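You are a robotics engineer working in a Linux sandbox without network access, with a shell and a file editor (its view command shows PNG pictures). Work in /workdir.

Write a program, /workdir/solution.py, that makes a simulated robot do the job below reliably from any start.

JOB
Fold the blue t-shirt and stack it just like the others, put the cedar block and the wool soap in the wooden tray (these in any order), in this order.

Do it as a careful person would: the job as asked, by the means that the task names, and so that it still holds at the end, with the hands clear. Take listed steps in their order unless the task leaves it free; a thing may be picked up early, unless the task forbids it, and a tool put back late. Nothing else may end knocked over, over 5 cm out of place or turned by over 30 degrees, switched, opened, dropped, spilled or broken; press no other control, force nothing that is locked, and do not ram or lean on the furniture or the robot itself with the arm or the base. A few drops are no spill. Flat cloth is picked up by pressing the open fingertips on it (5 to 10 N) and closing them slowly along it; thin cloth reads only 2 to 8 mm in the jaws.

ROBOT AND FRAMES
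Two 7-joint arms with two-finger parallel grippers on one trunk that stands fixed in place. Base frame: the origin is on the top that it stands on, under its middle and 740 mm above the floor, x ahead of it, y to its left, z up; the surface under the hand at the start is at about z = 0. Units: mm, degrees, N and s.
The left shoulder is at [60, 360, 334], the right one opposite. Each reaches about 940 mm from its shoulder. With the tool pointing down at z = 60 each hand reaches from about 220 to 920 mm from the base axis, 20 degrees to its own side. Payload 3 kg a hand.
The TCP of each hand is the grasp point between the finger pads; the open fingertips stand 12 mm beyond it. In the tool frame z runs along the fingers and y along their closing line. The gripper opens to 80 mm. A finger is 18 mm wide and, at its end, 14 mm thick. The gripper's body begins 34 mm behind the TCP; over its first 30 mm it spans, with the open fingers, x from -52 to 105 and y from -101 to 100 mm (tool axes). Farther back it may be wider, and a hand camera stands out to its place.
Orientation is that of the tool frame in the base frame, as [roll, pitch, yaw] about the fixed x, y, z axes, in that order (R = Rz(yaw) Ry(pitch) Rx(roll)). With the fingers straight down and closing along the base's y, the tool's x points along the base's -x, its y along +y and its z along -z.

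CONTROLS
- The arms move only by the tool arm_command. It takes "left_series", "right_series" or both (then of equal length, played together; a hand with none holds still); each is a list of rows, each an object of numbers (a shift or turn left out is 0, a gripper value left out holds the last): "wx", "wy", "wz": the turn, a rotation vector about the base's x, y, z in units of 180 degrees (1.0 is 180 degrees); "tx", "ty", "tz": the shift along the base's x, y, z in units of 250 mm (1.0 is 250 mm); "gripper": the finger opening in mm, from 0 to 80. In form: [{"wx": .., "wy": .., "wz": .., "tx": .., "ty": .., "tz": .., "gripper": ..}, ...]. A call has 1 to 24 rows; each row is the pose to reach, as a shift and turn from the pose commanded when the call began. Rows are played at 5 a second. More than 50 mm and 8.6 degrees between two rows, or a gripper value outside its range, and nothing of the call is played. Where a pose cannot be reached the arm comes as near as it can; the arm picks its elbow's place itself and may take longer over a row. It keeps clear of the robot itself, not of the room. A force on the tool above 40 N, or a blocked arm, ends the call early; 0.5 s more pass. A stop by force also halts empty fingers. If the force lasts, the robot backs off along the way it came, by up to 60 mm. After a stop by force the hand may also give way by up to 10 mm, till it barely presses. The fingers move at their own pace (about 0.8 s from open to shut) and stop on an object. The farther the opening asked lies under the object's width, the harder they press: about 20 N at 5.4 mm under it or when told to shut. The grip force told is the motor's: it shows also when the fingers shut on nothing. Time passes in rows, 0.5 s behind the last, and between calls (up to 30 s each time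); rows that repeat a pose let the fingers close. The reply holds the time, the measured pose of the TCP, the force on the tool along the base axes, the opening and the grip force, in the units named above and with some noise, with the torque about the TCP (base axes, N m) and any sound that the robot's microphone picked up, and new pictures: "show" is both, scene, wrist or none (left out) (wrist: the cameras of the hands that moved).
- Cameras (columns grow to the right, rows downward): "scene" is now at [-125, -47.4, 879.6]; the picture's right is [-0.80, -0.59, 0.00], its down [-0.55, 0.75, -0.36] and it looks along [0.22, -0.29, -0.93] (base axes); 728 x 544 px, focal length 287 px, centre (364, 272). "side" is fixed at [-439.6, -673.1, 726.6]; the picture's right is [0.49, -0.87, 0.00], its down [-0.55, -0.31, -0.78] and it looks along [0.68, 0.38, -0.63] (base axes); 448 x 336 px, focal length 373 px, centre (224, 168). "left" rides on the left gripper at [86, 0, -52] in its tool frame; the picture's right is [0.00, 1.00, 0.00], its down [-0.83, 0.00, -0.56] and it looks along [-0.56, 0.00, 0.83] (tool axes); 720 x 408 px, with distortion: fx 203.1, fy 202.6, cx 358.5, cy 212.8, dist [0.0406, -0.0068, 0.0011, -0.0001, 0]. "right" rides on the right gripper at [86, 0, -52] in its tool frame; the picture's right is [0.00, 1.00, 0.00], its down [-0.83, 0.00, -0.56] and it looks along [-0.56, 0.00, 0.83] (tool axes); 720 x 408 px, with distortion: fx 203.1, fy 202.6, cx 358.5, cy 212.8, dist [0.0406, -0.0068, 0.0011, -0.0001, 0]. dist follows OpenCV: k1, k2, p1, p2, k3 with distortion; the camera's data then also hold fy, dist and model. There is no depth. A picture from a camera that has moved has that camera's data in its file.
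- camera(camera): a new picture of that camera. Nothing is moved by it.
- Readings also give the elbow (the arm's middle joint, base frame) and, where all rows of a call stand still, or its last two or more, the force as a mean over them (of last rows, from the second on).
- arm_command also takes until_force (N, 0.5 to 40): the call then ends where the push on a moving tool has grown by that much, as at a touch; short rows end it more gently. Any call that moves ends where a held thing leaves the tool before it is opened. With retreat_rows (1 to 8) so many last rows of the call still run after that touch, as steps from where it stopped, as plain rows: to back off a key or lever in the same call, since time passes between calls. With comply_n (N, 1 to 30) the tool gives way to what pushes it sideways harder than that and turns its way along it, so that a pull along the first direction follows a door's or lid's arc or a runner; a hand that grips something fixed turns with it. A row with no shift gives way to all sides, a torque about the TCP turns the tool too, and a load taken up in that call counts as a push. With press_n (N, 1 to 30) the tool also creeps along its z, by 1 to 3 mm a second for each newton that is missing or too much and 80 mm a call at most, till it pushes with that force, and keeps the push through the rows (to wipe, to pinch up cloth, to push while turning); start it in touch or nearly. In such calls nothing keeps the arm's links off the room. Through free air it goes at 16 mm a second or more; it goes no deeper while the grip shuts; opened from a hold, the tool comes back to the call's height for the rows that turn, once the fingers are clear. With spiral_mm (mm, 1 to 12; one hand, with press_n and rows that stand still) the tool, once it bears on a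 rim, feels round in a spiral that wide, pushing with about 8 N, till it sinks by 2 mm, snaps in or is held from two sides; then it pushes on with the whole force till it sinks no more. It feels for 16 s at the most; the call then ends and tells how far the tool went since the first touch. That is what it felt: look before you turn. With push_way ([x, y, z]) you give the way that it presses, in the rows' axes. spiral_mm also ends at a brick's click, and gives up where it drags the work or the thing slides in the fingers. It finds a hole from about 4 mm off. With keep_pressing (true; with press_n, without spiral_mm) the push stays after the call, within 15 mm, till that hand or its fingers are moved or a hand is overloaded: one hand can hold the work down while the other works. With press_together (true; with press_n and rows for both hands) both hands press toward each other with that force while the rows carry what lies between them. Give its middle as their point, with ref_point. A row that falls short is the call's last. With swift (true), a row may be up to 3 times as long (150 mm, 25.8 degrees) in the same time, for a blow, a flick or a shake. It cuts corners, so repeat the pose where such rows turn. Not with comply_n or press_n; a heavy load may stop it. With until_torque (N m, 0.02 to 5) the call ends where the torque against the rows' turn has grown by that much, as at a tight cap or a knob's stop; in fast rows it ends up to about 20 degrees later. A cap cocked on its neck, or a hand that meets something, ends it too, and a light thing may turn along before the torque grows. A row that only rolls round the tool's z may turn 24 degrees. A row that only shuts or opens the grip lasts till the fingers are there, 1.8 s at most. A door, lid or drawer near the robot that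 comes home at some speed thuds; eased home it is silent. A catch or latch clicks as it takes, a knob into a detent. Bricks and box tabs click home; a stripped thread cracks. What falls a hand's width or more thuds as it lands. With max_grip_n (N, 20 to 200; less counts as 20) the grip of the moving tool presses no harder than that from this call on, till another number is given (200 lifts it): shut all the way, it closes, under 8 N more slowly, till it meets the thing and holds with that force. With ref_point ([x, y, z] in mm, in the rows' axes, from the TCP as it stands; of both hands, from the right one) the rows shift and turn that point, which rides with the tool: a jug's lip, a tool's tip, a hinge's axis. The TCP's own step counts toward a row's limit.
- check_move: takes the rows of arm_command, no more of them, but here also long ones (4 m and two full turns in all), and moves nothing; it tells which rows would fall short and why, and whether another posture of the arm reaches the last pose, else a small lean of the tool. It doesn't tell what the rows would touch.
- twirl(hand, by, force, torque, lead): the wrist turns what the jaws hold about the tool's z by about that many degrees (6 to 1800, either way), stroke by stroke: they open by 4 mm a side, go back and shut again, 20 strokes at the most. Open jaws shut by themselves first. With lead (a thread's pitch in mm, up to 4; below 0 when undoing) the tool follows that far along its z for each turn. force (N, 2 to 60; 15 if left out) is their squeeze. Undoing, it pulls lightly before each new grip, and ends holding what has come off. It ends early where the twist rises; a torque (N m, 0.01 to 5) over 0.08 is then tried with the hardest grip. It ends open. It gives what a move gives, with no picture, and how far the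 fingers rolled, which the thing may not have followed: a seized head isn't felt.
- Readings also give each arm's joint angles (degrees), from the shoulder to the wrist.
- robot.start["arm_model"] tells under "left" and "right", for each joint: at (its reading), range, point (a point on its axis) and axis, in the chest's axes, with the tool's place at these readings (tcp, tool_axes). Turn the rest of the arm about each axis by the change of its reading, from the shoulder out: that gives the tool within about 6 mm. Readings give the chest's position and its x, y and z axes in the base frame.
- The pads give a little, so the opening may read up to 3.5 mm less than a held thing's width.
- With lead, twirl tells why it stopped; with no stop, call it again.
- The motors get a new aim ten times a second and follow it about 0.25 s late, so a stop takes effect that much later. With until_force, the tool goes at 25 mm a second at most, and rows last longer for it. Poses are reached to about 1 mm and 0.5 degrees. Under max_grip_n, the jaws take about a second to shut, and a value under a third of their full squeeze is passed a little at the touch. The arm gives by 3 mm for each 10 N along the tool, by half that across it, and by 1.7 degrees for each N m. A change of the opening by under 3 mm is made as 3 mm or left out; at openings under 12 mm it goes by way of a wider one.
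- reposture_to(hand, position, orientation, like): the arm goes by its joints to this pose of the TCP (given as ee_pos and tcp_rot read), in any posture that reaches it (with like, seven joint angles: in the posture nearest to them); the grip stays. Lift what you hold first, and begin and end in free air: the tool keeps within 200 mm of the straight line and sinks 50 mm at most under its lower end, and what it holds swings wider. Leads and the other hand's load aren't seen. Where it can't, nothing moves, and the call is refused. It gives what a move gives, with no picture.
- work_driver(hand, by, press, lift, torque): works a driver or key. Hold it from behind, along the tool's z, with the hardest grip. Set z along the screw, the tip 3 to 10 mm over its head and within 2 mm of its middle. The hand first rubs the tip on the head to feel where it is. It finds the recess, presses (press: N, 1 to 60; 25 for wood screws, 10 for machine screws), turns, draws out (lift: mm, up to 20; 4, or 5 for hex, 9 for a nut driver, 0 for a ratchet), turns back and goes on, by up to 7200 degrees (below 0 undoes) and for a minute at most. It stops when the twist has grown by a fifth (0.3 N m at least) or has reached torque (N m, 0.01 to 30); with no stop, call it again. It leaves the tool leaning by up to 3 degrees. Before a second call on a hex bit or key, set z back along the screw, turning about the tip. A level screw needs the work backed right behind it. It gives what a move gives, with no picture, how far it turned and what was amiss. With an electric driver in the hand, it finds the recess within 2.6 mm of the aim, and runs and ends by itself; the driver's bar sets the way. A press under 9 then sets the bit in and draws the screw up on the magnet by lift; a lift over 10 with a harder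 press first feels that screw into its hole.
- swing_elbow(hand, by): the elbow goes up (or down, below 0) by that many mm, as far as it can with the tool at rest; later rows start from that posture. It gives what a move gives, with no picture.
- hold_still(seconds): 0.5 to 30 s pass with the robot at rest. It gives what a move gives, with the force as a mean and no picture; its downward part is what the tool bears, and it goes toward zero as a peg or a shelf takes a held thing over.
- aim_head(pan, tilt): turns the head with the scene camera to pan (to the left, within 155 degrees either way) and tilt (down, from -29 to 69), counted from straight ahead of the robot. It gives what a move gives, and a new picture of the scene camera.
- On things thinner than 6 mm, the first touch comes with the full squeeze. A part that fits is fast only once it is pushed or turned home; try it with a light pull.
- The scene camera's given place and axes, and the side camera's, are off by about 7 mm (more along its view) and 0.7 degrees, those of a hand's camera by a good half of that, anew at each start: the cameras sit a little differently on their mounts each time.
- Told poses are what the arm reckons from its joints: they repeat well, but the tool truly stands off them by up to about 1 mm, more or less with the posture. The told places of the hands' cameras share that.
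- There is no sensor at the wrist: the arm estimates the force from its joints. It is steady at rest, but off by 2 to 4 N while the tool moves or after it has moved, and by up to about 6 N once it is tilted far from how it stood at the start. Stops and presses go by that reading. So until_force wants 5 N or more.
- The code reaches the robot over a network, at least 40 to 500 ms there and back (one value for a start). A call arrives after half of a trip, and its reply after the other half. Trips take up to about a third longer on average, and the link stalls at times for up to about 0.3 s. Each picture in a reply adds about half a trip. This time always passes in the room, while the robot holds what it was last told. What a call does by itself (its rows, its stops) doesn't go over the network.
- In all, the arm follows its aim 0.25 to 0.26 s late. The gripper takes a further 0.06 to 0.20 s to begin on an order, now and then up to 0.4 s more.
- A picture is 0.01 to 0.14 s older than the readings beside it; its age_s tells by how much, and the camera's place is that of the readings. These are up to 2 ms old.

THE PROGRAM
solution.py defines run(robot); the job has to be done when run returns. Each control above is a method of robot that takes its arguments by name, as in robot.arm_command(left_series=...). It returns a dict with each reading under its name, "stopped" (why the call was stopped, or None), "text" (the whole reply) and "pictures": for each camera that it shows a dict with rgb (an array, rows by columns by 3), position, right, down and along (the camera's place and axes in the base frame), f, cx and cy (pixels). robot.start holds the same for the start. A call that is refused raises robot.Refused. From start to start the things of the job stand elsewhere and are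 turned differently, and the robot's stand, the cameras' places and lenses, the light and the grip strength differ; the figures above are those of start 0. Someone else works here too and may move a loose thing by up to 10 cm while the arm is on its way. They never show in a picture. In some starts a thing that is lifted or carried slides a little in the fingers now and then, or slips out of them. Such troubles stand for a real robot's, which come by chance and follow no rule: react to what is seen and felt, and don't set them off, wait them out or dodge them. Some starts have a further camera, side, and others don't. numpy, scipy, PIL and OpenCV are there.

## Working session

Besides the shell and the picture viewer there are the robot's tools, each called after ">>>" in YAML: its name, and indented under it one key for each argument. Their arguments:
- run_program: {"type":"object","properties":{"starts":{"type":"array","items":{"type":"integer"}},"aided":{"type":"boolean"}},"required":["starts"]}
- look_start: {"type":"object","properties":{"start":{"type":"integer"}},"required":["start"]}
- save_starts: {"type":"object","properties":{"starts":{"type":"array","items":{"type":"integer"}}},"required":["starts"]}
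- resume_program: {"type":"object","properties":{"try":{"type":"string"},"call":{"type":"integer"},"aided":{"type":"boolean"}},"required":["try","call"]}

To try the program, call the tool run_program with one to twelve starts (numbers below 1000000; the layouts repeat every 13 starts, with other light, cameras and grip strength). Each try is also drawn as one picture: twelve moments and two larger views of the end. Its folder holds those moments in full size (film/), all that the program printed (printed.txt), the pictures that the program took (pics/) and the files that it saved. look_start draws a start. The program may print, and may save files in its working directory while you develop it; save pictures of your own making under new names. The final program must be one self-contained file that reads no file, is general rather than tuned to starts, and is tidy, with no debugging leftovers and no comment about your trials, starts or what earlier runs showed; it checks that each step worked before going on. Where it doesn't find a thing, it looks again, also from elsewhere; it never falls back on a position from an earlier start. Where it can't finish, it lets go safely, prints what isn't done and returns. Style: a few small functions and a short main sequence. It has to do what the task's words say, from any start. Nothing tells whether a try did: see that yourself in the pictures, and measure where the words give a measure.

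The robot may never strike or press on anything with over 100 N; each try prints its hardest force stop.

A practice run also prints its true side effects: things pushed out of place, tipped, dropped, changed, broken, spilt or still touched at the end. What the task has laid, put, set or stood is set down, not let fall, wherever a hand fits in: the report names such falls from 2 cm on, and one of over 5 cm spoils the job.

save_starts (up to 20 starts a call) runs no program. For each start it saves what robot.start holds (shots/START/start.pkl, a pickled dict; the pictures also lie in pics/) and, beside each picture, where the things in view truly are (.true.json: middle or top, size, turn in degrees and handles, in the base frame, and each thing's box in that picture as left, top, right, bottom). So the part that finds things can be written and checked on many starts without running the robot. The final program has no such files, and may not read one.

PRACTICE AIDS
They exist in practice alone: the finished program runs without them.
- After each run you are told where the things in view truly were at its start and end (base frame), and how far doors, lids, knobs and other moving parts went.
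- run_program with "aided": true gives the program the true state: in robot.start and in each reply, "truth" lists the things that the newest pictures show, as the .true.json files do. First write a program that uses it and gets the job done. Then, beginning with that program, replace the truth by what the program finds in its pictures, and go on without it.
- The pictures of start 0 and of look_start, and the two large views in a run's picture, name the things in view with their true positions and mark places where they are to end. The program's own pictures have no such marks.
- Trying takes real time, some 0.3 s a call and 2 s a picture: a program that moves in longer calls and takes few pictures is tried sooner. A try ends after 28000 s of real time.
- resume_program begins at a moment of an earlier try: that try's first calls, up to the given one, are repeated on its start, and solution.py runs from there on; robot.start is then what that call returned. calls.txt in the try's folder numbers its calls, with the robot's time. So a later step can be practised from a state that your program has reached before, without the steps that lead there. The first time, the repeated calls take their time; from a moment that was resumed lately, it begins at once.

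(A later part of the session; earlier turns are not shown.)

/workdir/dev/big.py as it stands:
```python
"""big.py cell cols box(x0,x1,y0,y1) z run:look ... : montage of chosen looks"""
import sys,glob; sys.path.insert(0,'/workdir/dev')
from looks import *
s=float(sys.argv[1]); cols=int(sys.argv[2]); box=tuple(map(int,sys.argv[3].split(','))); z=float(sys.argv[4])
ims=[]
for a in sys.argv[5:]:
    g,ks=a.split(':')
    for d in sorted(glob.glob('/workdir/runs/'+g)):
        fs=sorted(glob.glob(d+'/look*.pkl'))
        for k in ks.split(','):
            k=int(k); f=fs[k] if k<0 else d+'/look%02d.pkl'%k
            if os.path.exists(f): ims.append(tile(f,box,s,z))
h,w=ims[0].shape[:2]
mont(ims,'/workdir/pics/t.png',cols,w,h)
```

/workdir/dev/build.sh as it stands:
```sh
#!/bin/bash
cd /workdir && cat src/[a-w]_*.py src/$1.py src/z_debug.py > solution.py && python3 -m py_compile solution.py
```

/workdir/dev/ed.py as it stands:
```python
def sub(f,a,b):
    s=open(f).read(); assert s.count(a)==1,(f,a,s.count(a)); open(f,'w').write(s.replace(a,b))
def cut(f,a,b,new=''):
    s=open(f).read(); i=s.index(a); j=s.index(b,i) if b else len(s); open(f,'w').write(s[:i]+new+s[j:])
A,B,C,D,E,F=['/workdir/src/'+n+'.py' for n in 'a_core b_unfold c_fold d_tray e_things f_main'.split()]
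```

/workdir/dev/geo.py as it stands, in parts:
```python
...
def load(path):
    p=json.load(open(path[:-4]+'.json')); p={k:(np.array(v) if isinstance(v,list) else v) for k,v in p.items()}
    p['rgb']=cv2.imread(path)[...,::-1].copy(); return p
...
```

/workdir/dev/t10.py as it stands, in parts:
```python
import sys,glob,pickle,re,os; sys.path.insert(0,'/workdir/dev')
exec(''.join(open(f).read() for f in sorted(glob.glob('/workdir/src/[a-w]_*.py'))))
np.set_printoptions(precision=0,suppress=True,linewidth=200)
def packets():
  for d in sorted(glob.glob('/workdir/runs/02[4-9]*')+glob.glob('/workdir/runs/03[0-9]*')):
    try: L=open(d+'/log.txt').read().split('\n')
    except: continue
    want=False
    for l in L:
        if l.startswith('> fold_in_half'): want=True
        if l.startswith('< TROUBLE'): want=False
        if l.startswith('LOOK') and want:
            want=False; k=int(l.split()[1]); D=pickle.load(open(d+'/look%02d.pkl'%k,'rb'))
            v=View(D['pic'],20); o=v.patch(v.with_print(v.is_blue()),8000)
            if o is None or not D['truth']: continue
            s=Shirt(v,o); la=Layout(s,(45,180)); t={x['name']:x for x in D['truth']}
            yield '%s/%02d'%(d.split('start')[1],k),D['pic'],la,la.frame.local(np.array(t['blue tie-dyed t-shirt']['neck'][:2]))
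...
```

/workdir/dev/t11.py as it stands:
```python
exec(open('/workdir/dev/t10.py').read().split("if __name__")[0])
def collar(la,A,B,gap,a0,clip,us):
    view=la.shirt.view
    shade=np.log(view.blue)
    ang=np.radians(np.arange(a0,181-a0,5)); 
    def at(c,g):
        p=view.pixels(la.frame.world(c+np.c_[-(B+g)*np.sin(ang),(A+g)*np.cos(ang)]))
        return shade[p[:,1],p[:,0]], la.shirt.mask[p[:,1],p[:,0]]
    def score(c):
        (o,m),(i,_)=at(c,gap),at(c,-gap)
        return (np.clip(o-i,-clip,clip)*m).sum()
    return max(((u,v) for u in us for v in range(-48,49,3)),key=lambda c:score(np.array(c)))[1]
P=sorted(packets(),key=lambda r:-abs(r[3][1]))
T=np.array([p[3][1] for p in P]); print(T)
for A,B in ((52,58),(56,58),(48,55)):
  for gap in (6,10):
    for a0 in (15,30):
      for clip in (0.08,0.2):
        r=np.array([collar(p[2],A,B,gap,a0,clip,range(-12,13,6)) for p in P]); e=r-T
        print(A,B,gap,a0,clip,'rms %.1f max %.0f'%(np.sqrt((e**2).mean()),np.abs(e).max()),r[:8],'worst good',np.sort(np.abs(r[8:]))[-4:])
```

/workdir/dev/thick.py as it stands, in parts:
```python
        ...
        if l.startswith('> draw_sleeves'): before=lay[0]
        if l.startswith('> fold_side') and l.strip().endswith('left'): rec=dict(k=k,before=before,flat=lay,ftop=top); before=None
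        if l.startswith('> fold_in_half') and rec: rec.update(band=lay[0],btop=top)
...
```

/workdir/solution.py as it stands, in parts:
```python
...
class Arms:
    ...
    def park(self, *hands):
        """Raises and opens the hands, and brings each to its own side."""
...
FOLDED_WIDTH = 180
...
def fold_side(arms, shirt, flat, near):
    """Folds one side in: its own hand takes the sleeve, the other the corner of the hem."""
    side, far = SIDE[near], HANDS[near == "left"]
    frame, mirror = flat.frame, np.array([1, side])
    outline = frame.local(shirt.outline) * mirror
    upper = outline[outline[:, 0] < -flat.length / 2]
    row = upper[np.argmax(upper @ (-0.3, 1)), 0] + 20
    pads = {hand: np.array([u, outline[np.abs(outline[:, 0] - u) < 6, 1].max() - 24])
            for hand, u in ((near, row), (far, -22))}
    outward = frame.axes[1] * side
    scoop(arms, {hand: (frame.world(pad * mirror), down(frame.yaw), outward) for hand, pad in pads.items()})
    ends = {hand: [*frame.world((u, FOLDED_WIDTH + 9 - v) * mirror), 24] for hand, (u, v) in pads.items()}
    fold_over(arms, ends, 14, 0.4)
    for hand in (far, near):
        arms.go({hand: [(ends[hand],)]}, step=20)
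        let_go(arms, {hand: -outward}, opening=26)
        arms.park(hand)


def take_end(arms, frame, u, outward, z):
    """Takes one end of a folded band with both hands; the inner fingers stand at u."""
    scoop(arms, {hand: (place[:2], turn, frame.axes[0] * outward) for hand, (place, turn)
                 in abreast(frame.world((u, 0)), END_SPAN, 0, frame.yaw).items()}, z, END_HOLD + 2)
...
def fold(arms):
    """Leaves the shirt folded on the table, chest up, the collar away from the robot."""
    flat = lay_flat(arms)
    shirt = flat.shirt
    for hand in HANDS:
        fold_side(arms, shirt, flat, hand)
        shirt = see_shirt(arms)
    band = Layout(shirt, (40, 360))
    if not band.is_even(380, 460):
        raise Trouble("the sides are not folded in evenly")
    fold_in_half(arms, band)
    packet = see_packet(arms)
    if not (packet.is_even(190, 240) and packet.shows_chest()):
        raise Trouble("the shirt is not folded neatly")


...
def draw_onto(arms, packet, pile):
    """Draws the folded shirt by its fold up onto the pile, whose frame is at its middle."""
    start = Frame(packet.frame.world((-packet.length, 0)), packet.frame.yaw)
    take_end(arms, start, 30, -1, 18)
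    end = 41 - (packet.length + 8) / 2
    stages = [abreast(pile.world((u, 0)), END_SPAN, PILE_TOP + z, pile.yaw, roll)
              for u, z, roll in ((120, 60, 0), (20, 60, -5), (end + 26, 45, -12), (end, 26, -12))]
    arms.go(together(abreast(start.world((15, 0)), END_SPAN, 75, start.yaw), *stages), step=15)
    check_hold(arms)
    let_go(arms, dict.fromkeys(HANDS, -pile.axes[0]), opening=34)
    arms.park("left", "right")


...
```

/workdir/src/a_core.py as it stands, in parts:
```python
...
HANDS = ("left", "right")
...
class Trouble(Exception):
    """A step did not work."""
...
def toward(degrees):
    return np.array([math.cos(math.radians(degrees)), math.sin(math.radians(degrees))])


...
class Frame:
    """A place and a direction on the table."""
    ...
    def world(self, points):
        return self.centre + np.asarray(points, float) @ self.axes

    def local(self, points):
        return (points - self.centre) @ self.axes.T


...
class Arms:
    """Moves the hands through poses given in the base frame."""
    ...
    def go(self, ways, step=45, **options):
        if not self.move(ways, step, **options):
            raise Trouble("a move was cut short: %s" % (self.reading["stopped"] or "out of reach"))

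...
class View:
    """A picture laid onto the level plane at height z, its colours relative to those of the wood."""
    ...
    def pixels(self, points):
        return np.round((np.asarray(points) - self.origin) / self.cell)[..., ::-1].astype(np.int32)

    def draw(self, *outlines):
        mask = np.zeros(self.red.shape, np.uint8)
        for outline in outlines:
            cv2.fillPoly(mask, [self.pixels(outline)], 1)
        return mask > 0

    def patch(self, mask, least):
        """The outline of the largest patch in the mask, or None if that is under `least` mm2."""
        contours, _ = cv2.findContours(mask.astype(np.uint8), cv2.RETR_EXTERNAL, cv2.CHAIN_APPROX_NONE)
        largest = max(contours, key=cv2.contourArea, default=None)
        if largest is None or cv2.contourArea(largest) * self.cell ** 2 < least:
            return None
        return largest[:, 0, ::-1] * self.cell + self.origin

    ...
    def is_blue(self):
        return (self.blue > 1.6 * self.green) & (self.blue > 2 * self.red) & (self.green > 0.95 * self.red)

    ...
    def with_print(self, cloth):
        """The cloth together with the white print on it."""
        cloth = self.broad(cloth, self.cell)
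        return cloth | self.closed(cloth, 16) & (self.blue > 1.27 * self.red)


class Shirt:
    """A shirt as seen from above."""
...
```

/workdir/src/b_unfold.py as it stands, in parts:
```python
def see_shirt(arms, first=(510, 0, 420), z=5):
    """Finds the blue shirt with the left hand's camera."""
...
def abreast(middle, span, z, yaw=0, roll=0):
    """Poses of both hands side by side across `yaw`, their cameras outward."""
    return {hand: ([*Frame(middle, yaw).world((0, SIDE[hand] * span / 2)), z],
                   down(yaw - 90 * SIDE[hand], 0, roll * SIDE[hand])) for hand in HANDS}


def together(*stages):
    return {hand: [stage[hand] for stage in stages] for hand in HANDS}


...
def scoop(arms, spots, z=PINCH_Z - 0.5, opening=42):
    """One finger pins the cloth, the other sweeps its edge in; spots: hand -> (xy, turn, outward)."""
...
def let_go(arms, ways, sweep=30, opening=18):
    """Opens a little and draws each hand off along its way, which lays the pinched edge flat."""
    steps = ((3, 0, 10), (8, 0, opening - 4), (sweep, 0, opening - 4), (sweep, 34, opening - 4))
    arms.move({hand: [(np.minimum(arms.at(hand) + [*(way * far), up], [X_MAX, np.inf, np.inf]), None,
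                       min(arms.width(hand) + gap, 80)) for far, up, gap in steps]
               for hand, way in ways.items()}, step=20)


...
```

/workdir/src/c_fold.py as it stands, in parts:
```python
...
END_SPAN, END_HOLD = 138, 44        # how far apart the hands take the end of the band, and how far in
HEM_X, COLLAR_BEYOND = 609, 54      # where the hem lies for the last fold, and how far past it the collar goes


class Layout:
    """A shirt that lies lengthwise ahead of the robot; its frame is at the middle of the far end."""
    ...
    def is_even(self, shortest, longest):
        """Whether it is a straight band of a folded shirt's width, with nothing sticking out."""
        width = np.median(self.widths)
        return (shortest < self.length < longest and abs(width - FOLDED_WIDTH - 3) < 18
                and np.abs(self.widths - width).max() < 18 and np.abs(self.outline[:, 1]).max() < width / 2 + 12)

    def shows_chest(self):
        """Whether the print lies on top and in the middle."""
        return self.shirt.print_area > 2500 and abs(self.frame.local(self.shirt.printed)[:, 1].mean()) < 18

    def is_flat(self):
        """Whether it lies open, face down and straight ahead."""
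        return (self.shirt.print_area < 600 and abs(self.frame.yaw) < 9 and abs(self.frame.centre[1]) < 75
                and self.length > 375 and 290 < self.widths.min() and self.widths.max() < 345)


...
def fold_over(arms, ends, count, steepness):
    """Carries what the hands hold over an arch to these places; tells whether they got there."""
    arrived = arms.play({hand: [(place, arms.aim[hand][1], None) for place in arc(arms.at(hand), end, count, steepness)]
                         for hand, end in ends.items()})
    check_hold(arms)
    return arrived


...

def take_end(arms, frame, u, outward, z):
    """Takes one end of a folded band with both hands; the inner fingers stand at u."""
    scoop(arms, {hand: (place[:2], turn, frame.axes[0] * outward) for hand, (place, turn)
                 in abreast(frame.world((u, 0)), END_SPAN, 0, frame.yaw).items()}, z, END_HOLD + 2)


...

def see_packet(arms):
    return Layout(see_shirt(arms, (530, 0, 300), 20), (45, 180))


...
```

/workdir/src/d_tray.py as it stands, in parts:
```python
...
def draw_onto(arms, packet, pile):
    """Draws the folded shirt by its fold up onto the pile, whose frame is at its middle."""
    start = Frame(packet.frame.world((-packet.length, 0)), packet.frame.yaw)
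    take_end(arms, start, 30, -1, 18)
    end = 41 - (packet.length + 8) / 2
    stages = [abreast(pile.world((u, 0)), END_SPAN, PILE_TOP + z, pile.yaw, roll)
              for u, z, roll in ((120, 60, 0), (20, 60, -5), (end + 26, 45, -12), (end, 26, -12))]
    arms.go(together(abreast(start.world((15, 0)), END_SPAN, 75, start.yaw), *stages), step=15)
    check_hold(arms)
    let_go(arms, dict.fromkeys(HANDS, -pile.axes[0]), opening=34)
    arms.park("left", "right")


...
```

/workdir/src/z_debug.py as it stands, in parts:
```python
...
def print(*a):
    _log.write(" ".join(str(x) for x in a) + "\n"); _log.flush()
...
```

```bash
cd /workdir && python3 - <<'EOF'
s=open('dev/t11.py').read()
s=s[:s.index('for A,B in')]+'''for A,B in ((52,58),(54,58),(55,62),(54,54)):
  for gap in (7,9):
    for a0 in (0,5,10):
      for clip in (0.12,0.25):
        r=np.array([collar(p[2],A,B,gap,a0,clip,range(-12,13,6)) for p in P]); e=r-T
        print(A,B,gap,a0,clip,'rms %.1f max %.0f'%(np.sqrt((e**2).mean()),np.abs(e).max()),r[:8],'worst good',np.sort(np.abs(r[8:]))[-4:])
'''
open('dev/t11.py','w').write(s)
EOF
python3 dev/t11.py | sort -k7 -n | head -24
```

```text
[-35. -31. -27.  25.  23. -17. -17. -17. -13. -12.  11.  10.  -9.  -9.   9.  -9.  -9.  -8.  -8.  -8.  -8.  -7.  -7.   6.  -6.  -5.  -5.   5.   4.  -3.  -3.  -3.  -2.  -2.  -2.  -2.  -1.   1.   1.
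   1.  -0.   0.]
55 62 7 5 0.12 rms 5.8 max 12 [-27 -24 -15  18  12 -18 -12 -15] worst good [15 15 15 21]
55 62 7 10 0.12 rms 6.2 max 12 [-27 -24 -15  18  12 -18 -12 -15] worst good [12 15 15 15]
54 58 7 10 0.12 rms 6.3 max 14 [-24 -27 -15  15   9 -18 -12 -15] worst good [12 15 15 18]
52 58 7 5 0.12 rms 6.4 max 16 [-24 -27 -18  18  12 -18 -12 -12] worst good [15 15 18 21]
54 54 7 5 0.12 rms 6.4 max 13 [-24 -27 -27  18  12 -18  -9 -12] worst good [15 15 18 18]
54 58 9 5 0.12 rms 6.4 max 15 [-27 -24 -27  15  21 -21 -15 -21] worst good [15 18 18 24]
52 58 9 10 0.12 rms 6.6 max 15 [-24 -27 -12  18   9 -18 -12 -21] worst good [15 18 18 24]
54 54 9 5 0.25 rms 6.6 max 14 [-21 -27 -24  21   9 -21  -9 -15] worst good [12 15 15 18]
54 54 9 10 0.12 rms 6.8 max 15 [-24 -24 -24  18   9 -18  -9 -21] worst good [15 18 18 24]
54 58 9 10 0.12 rms 6.8 max 15 [-27 -24 -12  15   9 -21 -15 -21] worst good [15 15 18 24]
55 62 7 0 0.12 rms 6.8 max 13 [-27 -24 -15  15  12 -15 -12 -18] worst good [15 18 18 21]
52 58 7 0 0.12 rms 6.9 max 16 [-24 -27 -18  18  12 -18 -12 -12] worst good [15 18 21 21]
54 54 9 5 0.12 rms 6.9 max 15 [-24 -24 -27  18   9 -18  -9 -21] worst good [15 15 18 24]
54 58 7 5 0.12 rms 6.9 max 14 [-24 -27 -18  15   9 -18 -12 -15] worst good [15 15 18 21]
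54 58 9 5 0.25 rms 6.9 max 14 [-21 -24 -24  18   9 -18  -9 -15] worst good [12 15 18 21]
52 58 9 5 0.12 rms 7.0 max 15 [-24 -27 -24  18   9 -18 -12 -21] worst good [18 18 18 24]
55 62 9 10 0.25 rms 7.0 max 15 [-21 -24 -12  18   9 -15 -15 -15] worst good [15 15 18 18]
52 58 9 0 0.12 rms 7.1 max 15 [-24 -27 -24  18   9 -18 -15 -21] worst good [15 18 18 24]
54 54 7 0 0.12 rms 7.1 max 16 [-24 -27 -18  18  12 -18  -9 -15] worst good [15 21 21 21]
54 58 9 0 0.12 rms 7.1 max 15 [-27 -24 -12  15  21 -15 -15 -18] worst good [15 18 18 21]
54 58 9 0 0.25 rms 7.1 max 14 [-21 -24 -24  18   9 -15 -15 -15] worst good [12 18 18 21]
54 54 9 0 0.12 rms 7.2 max 14 [-21 -24 -27  18  12 -15  -9 -18] worst good [15 18 18 21]
```

```bash
cd /workdir && python3 - <<'EOF'
exec(open('dev/ed.py').read())
cut(C,'    def shows_chest','    def is_flat','''    def collar_offset(self):
        """How far beside the middle the darker half-round of the collar lies at the far end."""
        view, rim = self.shirt.view, np.array([toward(angle) for angle in range(100, 261, 5)])

        def contrast(centre):
            inner, outer = (view.cells(self.frame.world(centre + rim * radii)) for radii in ((55, 48), (69, 62)))
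            return np.clip(np.log(view.blue[outer] / view.blue[inner]), -0.12, 0.12) @ self.shirt.mask[outer]

        return max(((u, v) for u in range(-12, 13, 6) for v in range(-48, 49, 3)), key=contrast)[1]

    def shows_chest(self):
        """Whether the print and the collar lie on top and in the middle."""
        return (self.shirt.print_area > 2500 and abs(self.frame.local(self.shirt.printed)[:, 1].mean()) < 18
                and abs(self.collar_offset()) < 20)

''')
sub(A,'''    def draw(self''','''    def cells(self, points):
        return tuple(np.clip(self.pixels(points)[:, ::-1], 0, np.subtract(self.red.shape, 1)).T)

    def draw(self''')
sub(C,'''HEM_X, COLLAR_BEYOND = 609, 54      # where the hem lies for the last fold, and how far past it the collar goes
''','''COLLAR_X = 663                      # how far ahead the collar may come in the last fold
''')
cut(C,'def take_end','def see_packet','''def take_end(arms, frame, u, z, roll=0):
    """Takes the near end of a folded band with both hands; the inner fingers stand at u."""
    scoop(arms, {hand: (place[:2], turn, -frame.axes[0]) for hand, (place, turn)
                 in abreast(frame.world((u, 0)), END_SPAN, 0, frame.yaw, roll).items()}, z, END_HOLD + 2)


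def fold_in_half(arms, band):
    """Draws the band in by its shoulders, to leave room at the wall, and lays them over onto the hem."""
    beyond = 54 + 0.7 * max(438 - band.length, 0)
    take_end(arms, band.frame, END_HOLD - band.length, 14.5, 4)
    frame = Frame(band.frame.world((min(COLLAR_X - beyond - band.frame.centre[0], 0), 0)), band.frame.yaw)
    arms.go(together(abreast(frame.world((END_HOLD - band.length, 0)), END_SPAN, 24, frame.yaw)), step=12)
    landing = abreast(frame.world((beyond - END_HOLD, 0)), END_SPAN, 36, frame.yaw)
    if not fold_over(arms, {hand: place for hand, (place, _) in landing.items()}, 18, 0.26):
        raise Trouble("the last fold was cut short")
    let_go(arms, dict.fromkeys(HANDS, frame.axes[0]), opening=26)


''')
sub(D,'take_end(arms, start, 30, -1, 18)','take_end(arms, start, 30, 18)')
EOF
cat src/x_half.py; for s in 99 98 96; do grep -B4 "^> fold_in_half" runs/037_start$s/log.txt | cut -c1-100; done; sed -n 118,124p runs/037_start99/calls.txt | cut -c1-150
cat > dev/t12.py <<'EOF'
exec(open('/workdir/dev/t10.py').read().split("if __name__")[0])
P=sorted(packets(),key=lambda r:-abs(r[3][1]))
print([(p[0],int(p[3][1]),p[2].collar_offset(),int(p[2].shows_chest() and p[2].is_even(190,240))) for p in P])
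for h in HANDS:
    t=abreast((0,0),100,0,0,4)[h][1]; print(h,[np.round(t.apply([0,s*23,12]),1) for s in (1,-1)])
EOF
python3 dev/t12.py
```

```text
TRACED = "scoop fold_in_half see_packet"
RISE = 0.26
def run(robot):
    arms = Arms(robot)
    fold_in_half(arms, Layout(see_shirt(arms), (40, 360)))
    see_packet(arms)
    #120 271 reposture_to  l [510, 0, 420] w79.7 f[-1, 1, -1] q[24,16,12,84,10,99,36]
LOOK 10 #121 [([[634, 36, 13], [643, -13, 16], [323, 57, 13], [311, -31, 16]], [223, 1, 4], 36.0)]
    #122 274 reposture_to  l [430, 480, 300] w79.7 f[0, 0, 0] q[-20,-26,2,150,1,56,-19]
  layout Frame<centre=[644, 16] yaw=0.666 axes=[[1, 0], [0, 1]]> len 439 widths [180, 182, 182, 180,
> fold_in_half  Layout<shirt=Shirt<centre=[430, 14] printed=[] print_area=0> frame=Frame<centre=[644
    #119 259 reposture_to  l [510, 0, 420] w80.1 f[1, 0, -2] q[25,15,10,84,10,99,36]
LOOK 10 #120 [([[637, 50, 24], [618, -9, 9], [300, 48, 26], [335, -26, 9]], [217, 1, 3], 34.0)]
    #121 262 reposture_to  l [430, 480, 300] w80.1 f[2, -1, -2] q[-20,-26,1,150,1,56,-19]
  layout Frame<centre=[628, 17] yaw=1.91 axes=[[1, 0], [0, 1]]> len 420 widths [172, 176, 178, 176, 
> fold_in_half  Layout<shirt=Shirt<centre=[423, 11] printed=[] print_area=0> frame=Frame<centre=[628
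    #119 278 reposture_to  l [510, 0, 420] w79.6 f[0, 1, 1] q[24,16,12,84,10,99,36]
LOOK 10 #120 [([[626, 38, 25], [606, -2, 17], [336, 56, 41], [337, 17, 12]], [224, 2, 3], 41.0)]
    #121 281 reposture_to  l [430, 480, 300] w79.6 f[2, 0, 0] q[-19,-26,1,150,1,56,-19]
  layout Frame<centre=[631, 22] yaw=-1.1 axes=[[1, 0], [0, 1]]> len 405 widths [172, 172, 172, 172, 
> fold_in_half  Layout<shirt=Shirt<centre=[433, 26] printed=[] print_area=0> frame=Frame<centre=[631
118 265.6 s arm_command
119 268.4 s reposture_to
120 271.2 s reposture_to
121 271.4 s camera
122 274.5 s reposture_to
123 277.1 s reposture_to
124 279.7 s reposture_to
[('99/11', -34, -27, 0), ('96/11', -30, -24, 0), ('68/12', -26, -15, 1), ('64/52', 24, 18, 1), ('64/11', 22, 12, 0), ('71/17', -17, -18, 1), ('83/34', -16, -12, 1), ('73/29', -16, -15, 1), ('61/02', -12, -12, 1), ('87/11', -12, -12, 1), ('64/71', 11, 3, 1), ('86/11', 10, 3, 1), ('98/11', -9, -9, 1), ('92/23', -9, 0, 1), ('67/44', 9, 3, 1), ('89/11', -9, -15, 1), ('94/10', -8, -9, 1), ('90/11', -8, -12, 1), ('77/11', -8, -12, 1), ('65/35', -8, -9, 1), ('66/61', -7, 0, 1), ('82/12', -7, -3, 1), ('66/12', -7, -3, 1), ('97/11', 6, -3, 1), ('91/10', -6, -9, 1), ('64/27', -5, -3, 1), ('100/11', -4, -15, 1), ('101/11', 4, 6, 1), ('72/12', 3, 3, 1), ('74/12', -3, -15, 1), ('61/02', -2, -6, 1), ('88/11', -2, -6, 1), ('81/12', -2, -6, 1), ('67/12', -2, -3, 1), ('61/02', -2, 0, 1), ('95/11', -1, 0, 1), ('93/11', -1, -9, 1), ('69/11', 1, -6, 1), ('84/12', 1, 6, 1), ('64/125', 0, -9, 1), ('78/37', 0, -9, 1), ('85/11', 0, -9, 1)]
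left [array([ 24.,   0., -10.]), array([-22.,  -0., -14.])]
right [array([-22.,   0., -14.]), array([ 24.,  -0., -10.])]
```

```bash
cd /workdir && cat > src/x_half.py <<'EOF'

TRACED = "scoop fold_in_half see_packet"
def run(robot):
    arms = Arms(robot)
    fold_in_half(arms, Layout(see_shirt(arms), (40, 360)))
    p = see_packet(arms)
    print("collar", p.collar_offset(), p.is_even(190, 240), p.shows_chest())
EOF
dev/build.sh x_half
```

```text
(no output)
```

>>> resume_program:
  try: "037_start99"
  call: 119
  aided: true

```text
start 99: the program ran to its end; ended at 305 s after 17 calls; force stops 0; side effects: none; picture: runs/038_start99/film.png
truly, at the start (base frame, mm): blue tie-dyed t-shirt middle [172.0, -134.0, 32.0], its own corners (two of the hem, then the upper outer ends) [[251.0, -129.0, 1.0], [179.0, -139.0, 1.0], [123.0, -36.0, 1.0], [227.0, -211.0, 1.0]], the middle of its top edge [88.0, -112.0, 5.0], 21% lying open; cedar block middle [303.0, -458.0, 10.0], turned -89.0 degrees; market tray top [123.0, -624.0, 6.0], turned -94.0 degrees; wool soap middle [360.0, -444.0, 10.0], turned -95.0 degrees
truly, at the end (base frame, mm): blue tie-dyed t-shirt middle [521.0, 12.0, 13.0], its own corners (two of the hem, then the upper outer ends) [[609.0, 40.0, 8.0], [620.0, -19.0, 9.0], [495.0, 50.0, 13.0], [547.0, -31.0, 13.0]], the middle of its top edge [645.0, 6.0, 2.0], 29% lying open; cedar block middle [303.0, -458.0, 10.0], turned -89.0 degrees; market tray top [123.0, -624.0, 6.0], turned -94.0 degrees; wool soap middle [360.0, -444.0, 10.0], turned -95.0 degrees; folded teal t-shirt middle [122.0, -588.0, 37.0], turned -93.0 degrees; folded purple t-shirt middle [129.0, -590.0, 16.0], turned -94.0 degrees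; wooden tray middle [123.0, -624.0, 11.0], turned -94.0 degrees
```

>>> resume_program:
  try: "037_start98"
  call: 118
  aided: true

```text
start 98: the program ran to its end; ended at 293 s after 17 calls; force stops 0; side effects: none; picture: runs/039_start98/film.png
truly, at the start (base frame, mm): blue tie-dyed t-shirt middle [172.0, -134.0, 32.0], its own corners (two of the hem, then the upper outer ends) [[251.0, -129.0, 1.0], [179.0, -139.0, 1.0], [123.0, -36.0, 1.0], [227.0, -211.0, 1.0]], the middle of its top edge [88.0, -112.0, 5.0], 21% lying open; cedar block middle [311.0, -452.0, 10.0], turned -83.0 degrees; market tray top [119.0, -647.0, 6.0], turned -88.0 degrees; wool soap middle [376.0, -474.0, 10.0], turned -95.0 degrees; folded teal t-shirt middle [114.0, -611.0, 37.0], turned -88.0 degrees; folded purple t-shirt middle [124.0, -608.0, 16.0], turned -89.0 degrees; wooden tray middle [119.0, -647.0, 11.0], turned -88.0 degrees
truly, at the end (base frame, mm): blue tie-dyed t-shirt middle [528.0, 14.0, 14.0], its own corners (two of the hem, then the upper outer ends) [[610.0, 72.0, 7.0], [598.0, -2.0, 5.0], [547.0, 21.0, 5.0], [532.0, -13.0, 20.0]], the middle of its top edge [651.0, 16.0, 2.0], 28% lying open; cedar block middle [311.0, -452.0, 10.0], turned -83.0 degrees; market tray top [119.0, -647.0, 6.0], turned -88.0 degrees; wool soap middle [376.0, -474.0, 10.0], turned -95.0 degrees; folded teal t-shirt middle [114.0, -611.0, 37.0], turned -88.0 degrees; folded purple t-shirt middle [124.0, -608.0, 16.0], turned -89.0 degrees
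```

```bash
cd /workdir; for d in runs/038* runs/039*; do echo $d; cut -c1-200 $d/log.txt | sed 's/q\[[^]]*\]//g; s/axes=\[\[[^>]*//g' | grep -v reposture; done; python3 dev/big.py 0.8 4 400,700,-150,150 20 '038*:1,2' '039*:1,2'
```

```text
runs/038_start99
LOOK 1 #2 [([[634, 36, 13], [643, -13, 16], [323, 57, 13], [311, -31, 16]], [223, 1, 4], 36.0)]
  layout Frame<centre=[644, 17] yaw=0.706 > len 439 widths [180, 180, 182, 180, 178, 176, 178, 178, 178, 182, 184] print 0.0 sleeves [-411, 89] [-415, -83]
> fold_in_half  Layout<shirt=Shirt<centre=[430, 14] printed=[] print_area=0> frame=Frame<centre=[644, 17] yaw=0.706 > length=439> 
> scoop  {left:((248,80.7),R,[-1, 0]),right:((250,-57.3),R,[-1, 0])} 14.5 46 
    #6 281   l [224, 81, 50] w45.6 f[0, 1, 0]  r [227, -58, 49] w45.6 f[0, -1, 1] 
    #7 283   l [224, 80, 15] w45.6 f[0, 0, 2]  r [227, -57, 15] w45.6 f[0, 0, 2] 
    #8 285   l [246, 80, 16] w1.5 f[-1, 0, 6]  r [248, -56, 16] w2.8 f[-5, -2, 8] 
    #9 286   l [214, 80, 25] w1.5 f[1, 0, 0]  r [216, -58, 24] w2.4 f[-1, -1, 0] 
    #10 290   l [618, 85, 37] w1.5 f[0, -2, 0]  r [621, -53, 36] w2.4 f[-3, 1, 0] 
    #11 292   l [642, 85, 70] w23.5 f[0, 0, 0]  r [644, -52, 70] w24.4 f[-1, -2, -1] 
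> see_packet  
    #12 294   l [642, 86, 161] w79.9 f[0, 0, 0]  r [643, -52, 160] w79.7 f[0, -2, 0] 
LOOK 2 #16 [([[609, 40, 8], [620, -19, 9], [495, 50, 13], [547, -31, 13]], [645, 6, 2], 39.0)]
  layout Frame<centre=[635, 17] yaw=2.59 > len 214 widths [186, 188, 187, 187, 185] print 4424.0 sleeves [-205, 94] [-209, -88]
< see_packet Layout<shirt=Shirt<centre=[529, 12] print_area=4424> frame=Frame<centre=[635, 17] yaw=2.59 > length=214>
collar -6 True True
runs/039_start98
LOOK 1 #2 [([[637, 50, 24], [618, -9, 9], [300, 48, 26], [335, -26, 9]], [217, 1, 3], 34.0)]
  layout Frame<centre=[628, 17] yaw=1.9 > len 420 widths [172, 176, 178, 178, 174, 170, 176, 176, 176, 178, 178] print 0.0 sleeves [-389, 90] [-391, -84]
> fold_in_half  Layout<shirt=Shirt<centre=[423, 11] printed=[] print_area=0> frame=Frame<centre=[628, 17] yaw=1.9 > length=420> 
> scoop  {left:((250,73.8),R,[-1, 0]),right:((255,-64.2),R,[-1, 0])} 14.5 46 
    #6 268   l [226, 74, 50] w45.9 f[0, 0, 1]  r [231, -66, 49] w45.9 f[-1, -1, 1] 
    #7 270   l [226, 73, 16] w46.2 f[1, 0, 3]  r [231, -65, 15] w45.9 f[-3, -1, 3] 
    #8 271   l [248, 74, 16] w2.1 f[-2, 1, 6]  r [253, -65, 16] w8.7 f[-4, 0, 8] 
    #9 274   l [218, 72, 24] w2.1 f[1, 1, -2]  r [224, -66, 24] w3.9 f[1, -1, 1] 
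    #10 278   l [617, 85, 36] w2.1 f[1, 0, 1]  r [622, -52, 35] w3.6 f[-2, 0, 2] 
    #11 280   l [642, 86, 71] w24.0 f[2, 0, -3]  r [643, -51, 70] w25.8 f[-1, -1, 0] 
> see_packet  
    #12 281   l [643, 86, 161] w79.8 f[1, -1, -2]  r [643, -51, 160] w80.1 f[0, -1, 0] 
LOOK 2 #16 [([[610, 72, 7], [598, -2, 5], [547, 21, 5], [532, -13, 20]], [651, 16, 2], 42.0)]
  layout Frame<centre=[634, 21] yaw=1.81 > len 205 widths [176, 182, 184, 180, 176] print 4620.0 sleeves [-195, 83] [-189, -91]
< see_packet Layout<shirt=Shirt<centre=[531, 16] print_area=4620> frame=Frame<centre=[634, 21] yaw=1.81 > length=205>
collar -9 True True
```

View /workdir/pics/t.png

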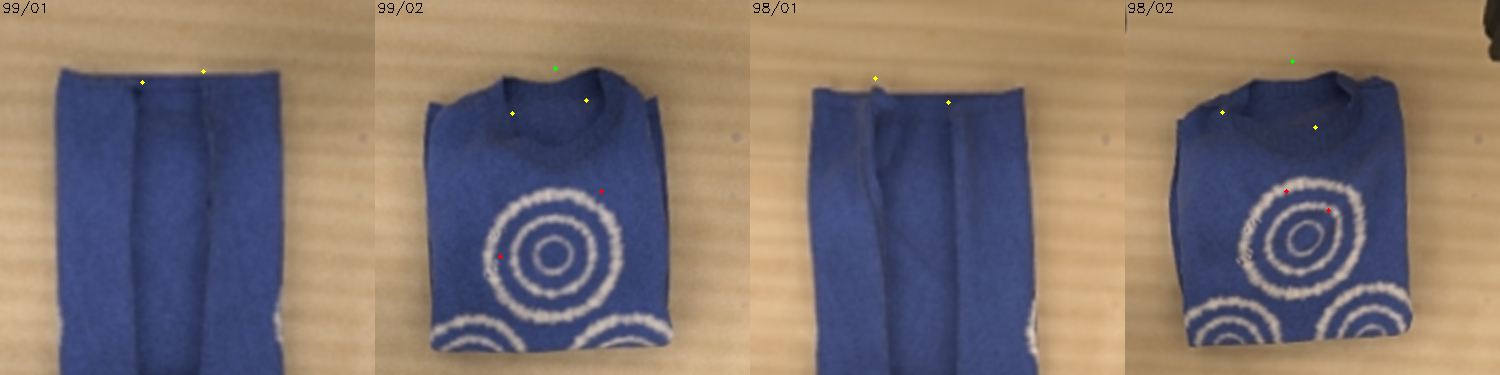

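```bash
cd /workdir && cat > dev/t13.py <<'EOF'
import sys,glob,pickle,re; sys.path.insert(0,'/workdir/dev')
exec(''.join(open(f).read() for f in sorted(glob.glob('/workdir/src/[a-w]_*.py'))))
def sh(d,k):
    v=View(pickle.load(open(d+'/look%02d.pkl'%k,'rb'))['pic'],5); return Shirt(v,v.patch(v.with_print(v.is_blue()),8000))
for d in sorted(glob.glob('/workdir/runs/03[2567]*')):
    for l in open(d+'/log.txt'):
        if l.startswith('LOOK'): k=int(l.split()[1])
        if l.startswith('> fold_side') and l.strip().endswith('left'):
            try:
                flat=Layout(sh(d,k)); a,b=sh(d,k+1),sh(d,k+2)
                print(d[-11:],k,[int((flat.frame.local(s.outline)[:,1]*side).max()) for s,side in ((a,1),(b,-1))],Layout(b,(40,360)).is_even(380,460),end=' | ')
            except Exception as e: print(d,e)
EOF
python3 dev/t13.py
```

```text
032_start70 9 [110, 121] False | 032_start70 15 [167, 251] False | 032_start70 21 [93, 345] False | 032_start70 26 [70, 84] False | 032_start71 8 [116, 168] False | 032_start71 14 [95, 95] True | 032_start72 9 [92, 94] True | 032_start73 9 [84, 88] True | 032_start73 19 [118, 164] False | 032_start73 26 [88, 90] True | 032_start74 9 [92, 94] True | 032_start75 9 [104, 152] False | 032_start75 17 [162, 141] False | 032_start75 25 [130, 133] False | 032_start75 31 [139, 157] False | 032_start76 9 [101, 90] True | 032_start77 8 [85, 95] True | 032_start77 36 [95, 108] False | 035_start78 8 [78, 102] True | 035_start78 19 [92, 96] True | 035_start78 34 [93, 89] True | 035_start79 9 [93, 81] True | 035_start79 22 [90, 87] True | 035_start80 9 [85, 94] True | 035_start81 9 [90, 88] True | 035_start82 9 [93, 83] True | 035_start83 9 [104, 83] True | 035_start83 31 [98, 82] True | 035_start84 9 [82, 93] True | 035_start85 8 [93, 95]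 True | 036_start86 8 [88, 111] True | 036_start87 8 [95, 88] True | 036_start88 8 [94, 95] True | 036_start89 8 [92, 86] True | 036_start90 8 [91, 91] True | 036_start91 7 [89, 98] True | 036_start92 8 [111, 205] False | 036_start92 20 [92, 90] True | 036_start93 8 [84, 97] True | 37_start100 8 [95, 96] True | 37_start101 8 [94, 95] True | 037_start94 7 [87, 94] True | 037_start95 8 [92, 96] True | 037_start96 8 [101, 72] True | 037_start97 8 [92, 91] True | 037_start98 8 [92, 88] True | 037_start99 8 [92, 91] True | 
```

```bash
cd /workdir && python3 - <<'EOF'
exec(open('dev/ed.py').read())
sub(C,'''    """Folds one side in: its own hand takes the sleeve, the other the corner of the hem."""''',
'''    """Folds one side in: its own hand takes the sleeve, the other the hem. Gives the shirt as it then lies."""''')
sub(C,'''        let_go(arms, {hand: -outward}, opening=26)
        arms.park(hand)
''','''        let_go(arms, {hand: -outward}, opening=26)
        arms.park(hand)
    shirt = see_shirt(arms)
    if abs((frame.local(shirt.outline) * mirror)[:, 1].max() - FOLDED_WIDTH / 2) > 35:
        raise Trouble("a side is not folded in")
    return shirt
''')
sub(C,'''        fold_side(arms, shirt, flat, hand)
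        shirt = see_shirt(arms)
''','''        shirt = fold_side(arms, shirt, flat, hand)
''')
sub(D,'end = 41 - (packet.length + 8) / 2','end = 33 - packet.length / 2')
sub(C,'    beyond = 54 + 0.7 * max(438 - band.length, 0)\n','    beyond = 54 + 0.7 * max(438 - band.length, 0)       # a short band gets a longer top layer\n')
EOF
cat src/[a-w]_*.py > solution.py && python3 -m py_compile solution.py && (python3 -m pyflakes solution.py 2>&1 | head); awk 'length>120' solution.py; wc solution.py
python3 - <<'EOF'
import re,ast
s=open('/workdir/solution.py').read(); t=ast.parse(s)
names=[n.name for n in ast.walk(t) if isinstance(n,(ast.FunctionDef,ast.ClassDef))]+[x.id for n in t.body if isinstance(n,ast.Assign) for tt in n.targets for x in ast.walk(tt) if isinstance(x,ast.Name)]
print([n for n in names if len(re.findall(r'\b'+n+r'\b',s))<2])
EOF
ls runs/037_start100; head -c 600 runs/037_start100/pics/005_left.json
```

```text
python3.13: No module named pyflakes
  988  5580 45368 solution.py
['run']
calls.txt
film
film.png
log.txt
look01.pkl
look02.pkl
look03.pkl
look04.pkl
look05.pkl
look06.pkl
look07.pkl
look08.pkl
look09.pkl
look10.pkl
look11.pkl
look12.pkl
look13.pkl
look14.pkl
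look15.pkl
look16.pkl
look17.pkl
look18.pkl
look19.pkl
look20.pkl
look21.pkl
look22.pkl
look23.pkl
look24.pkl
look25.pkl
look26.pkl
look27.pkl
look28.pkl
look29.pkl
look30.pkl
look31.pkl
look32.pkl
look33.pkl
look34.pkl
look35.pkl
look36.pkl
look37.pkl
pics
printed.txt
solution.py
{"position": [319.2, -40.6, 500.4], "right": [0.0015, 1.0, -0.0003], "down": [0.9767, -0.0013, 0.2144], "along": [0.2144, -0.0006, -0.9767], "f": 203.1, "cx": 358.5, "cy": 212.8, "fy": 202.6, "dist": [0.0406, -0.0068, 0.0011, -0.0001, 0], "model": "radial", "age_s": 0.082}
```

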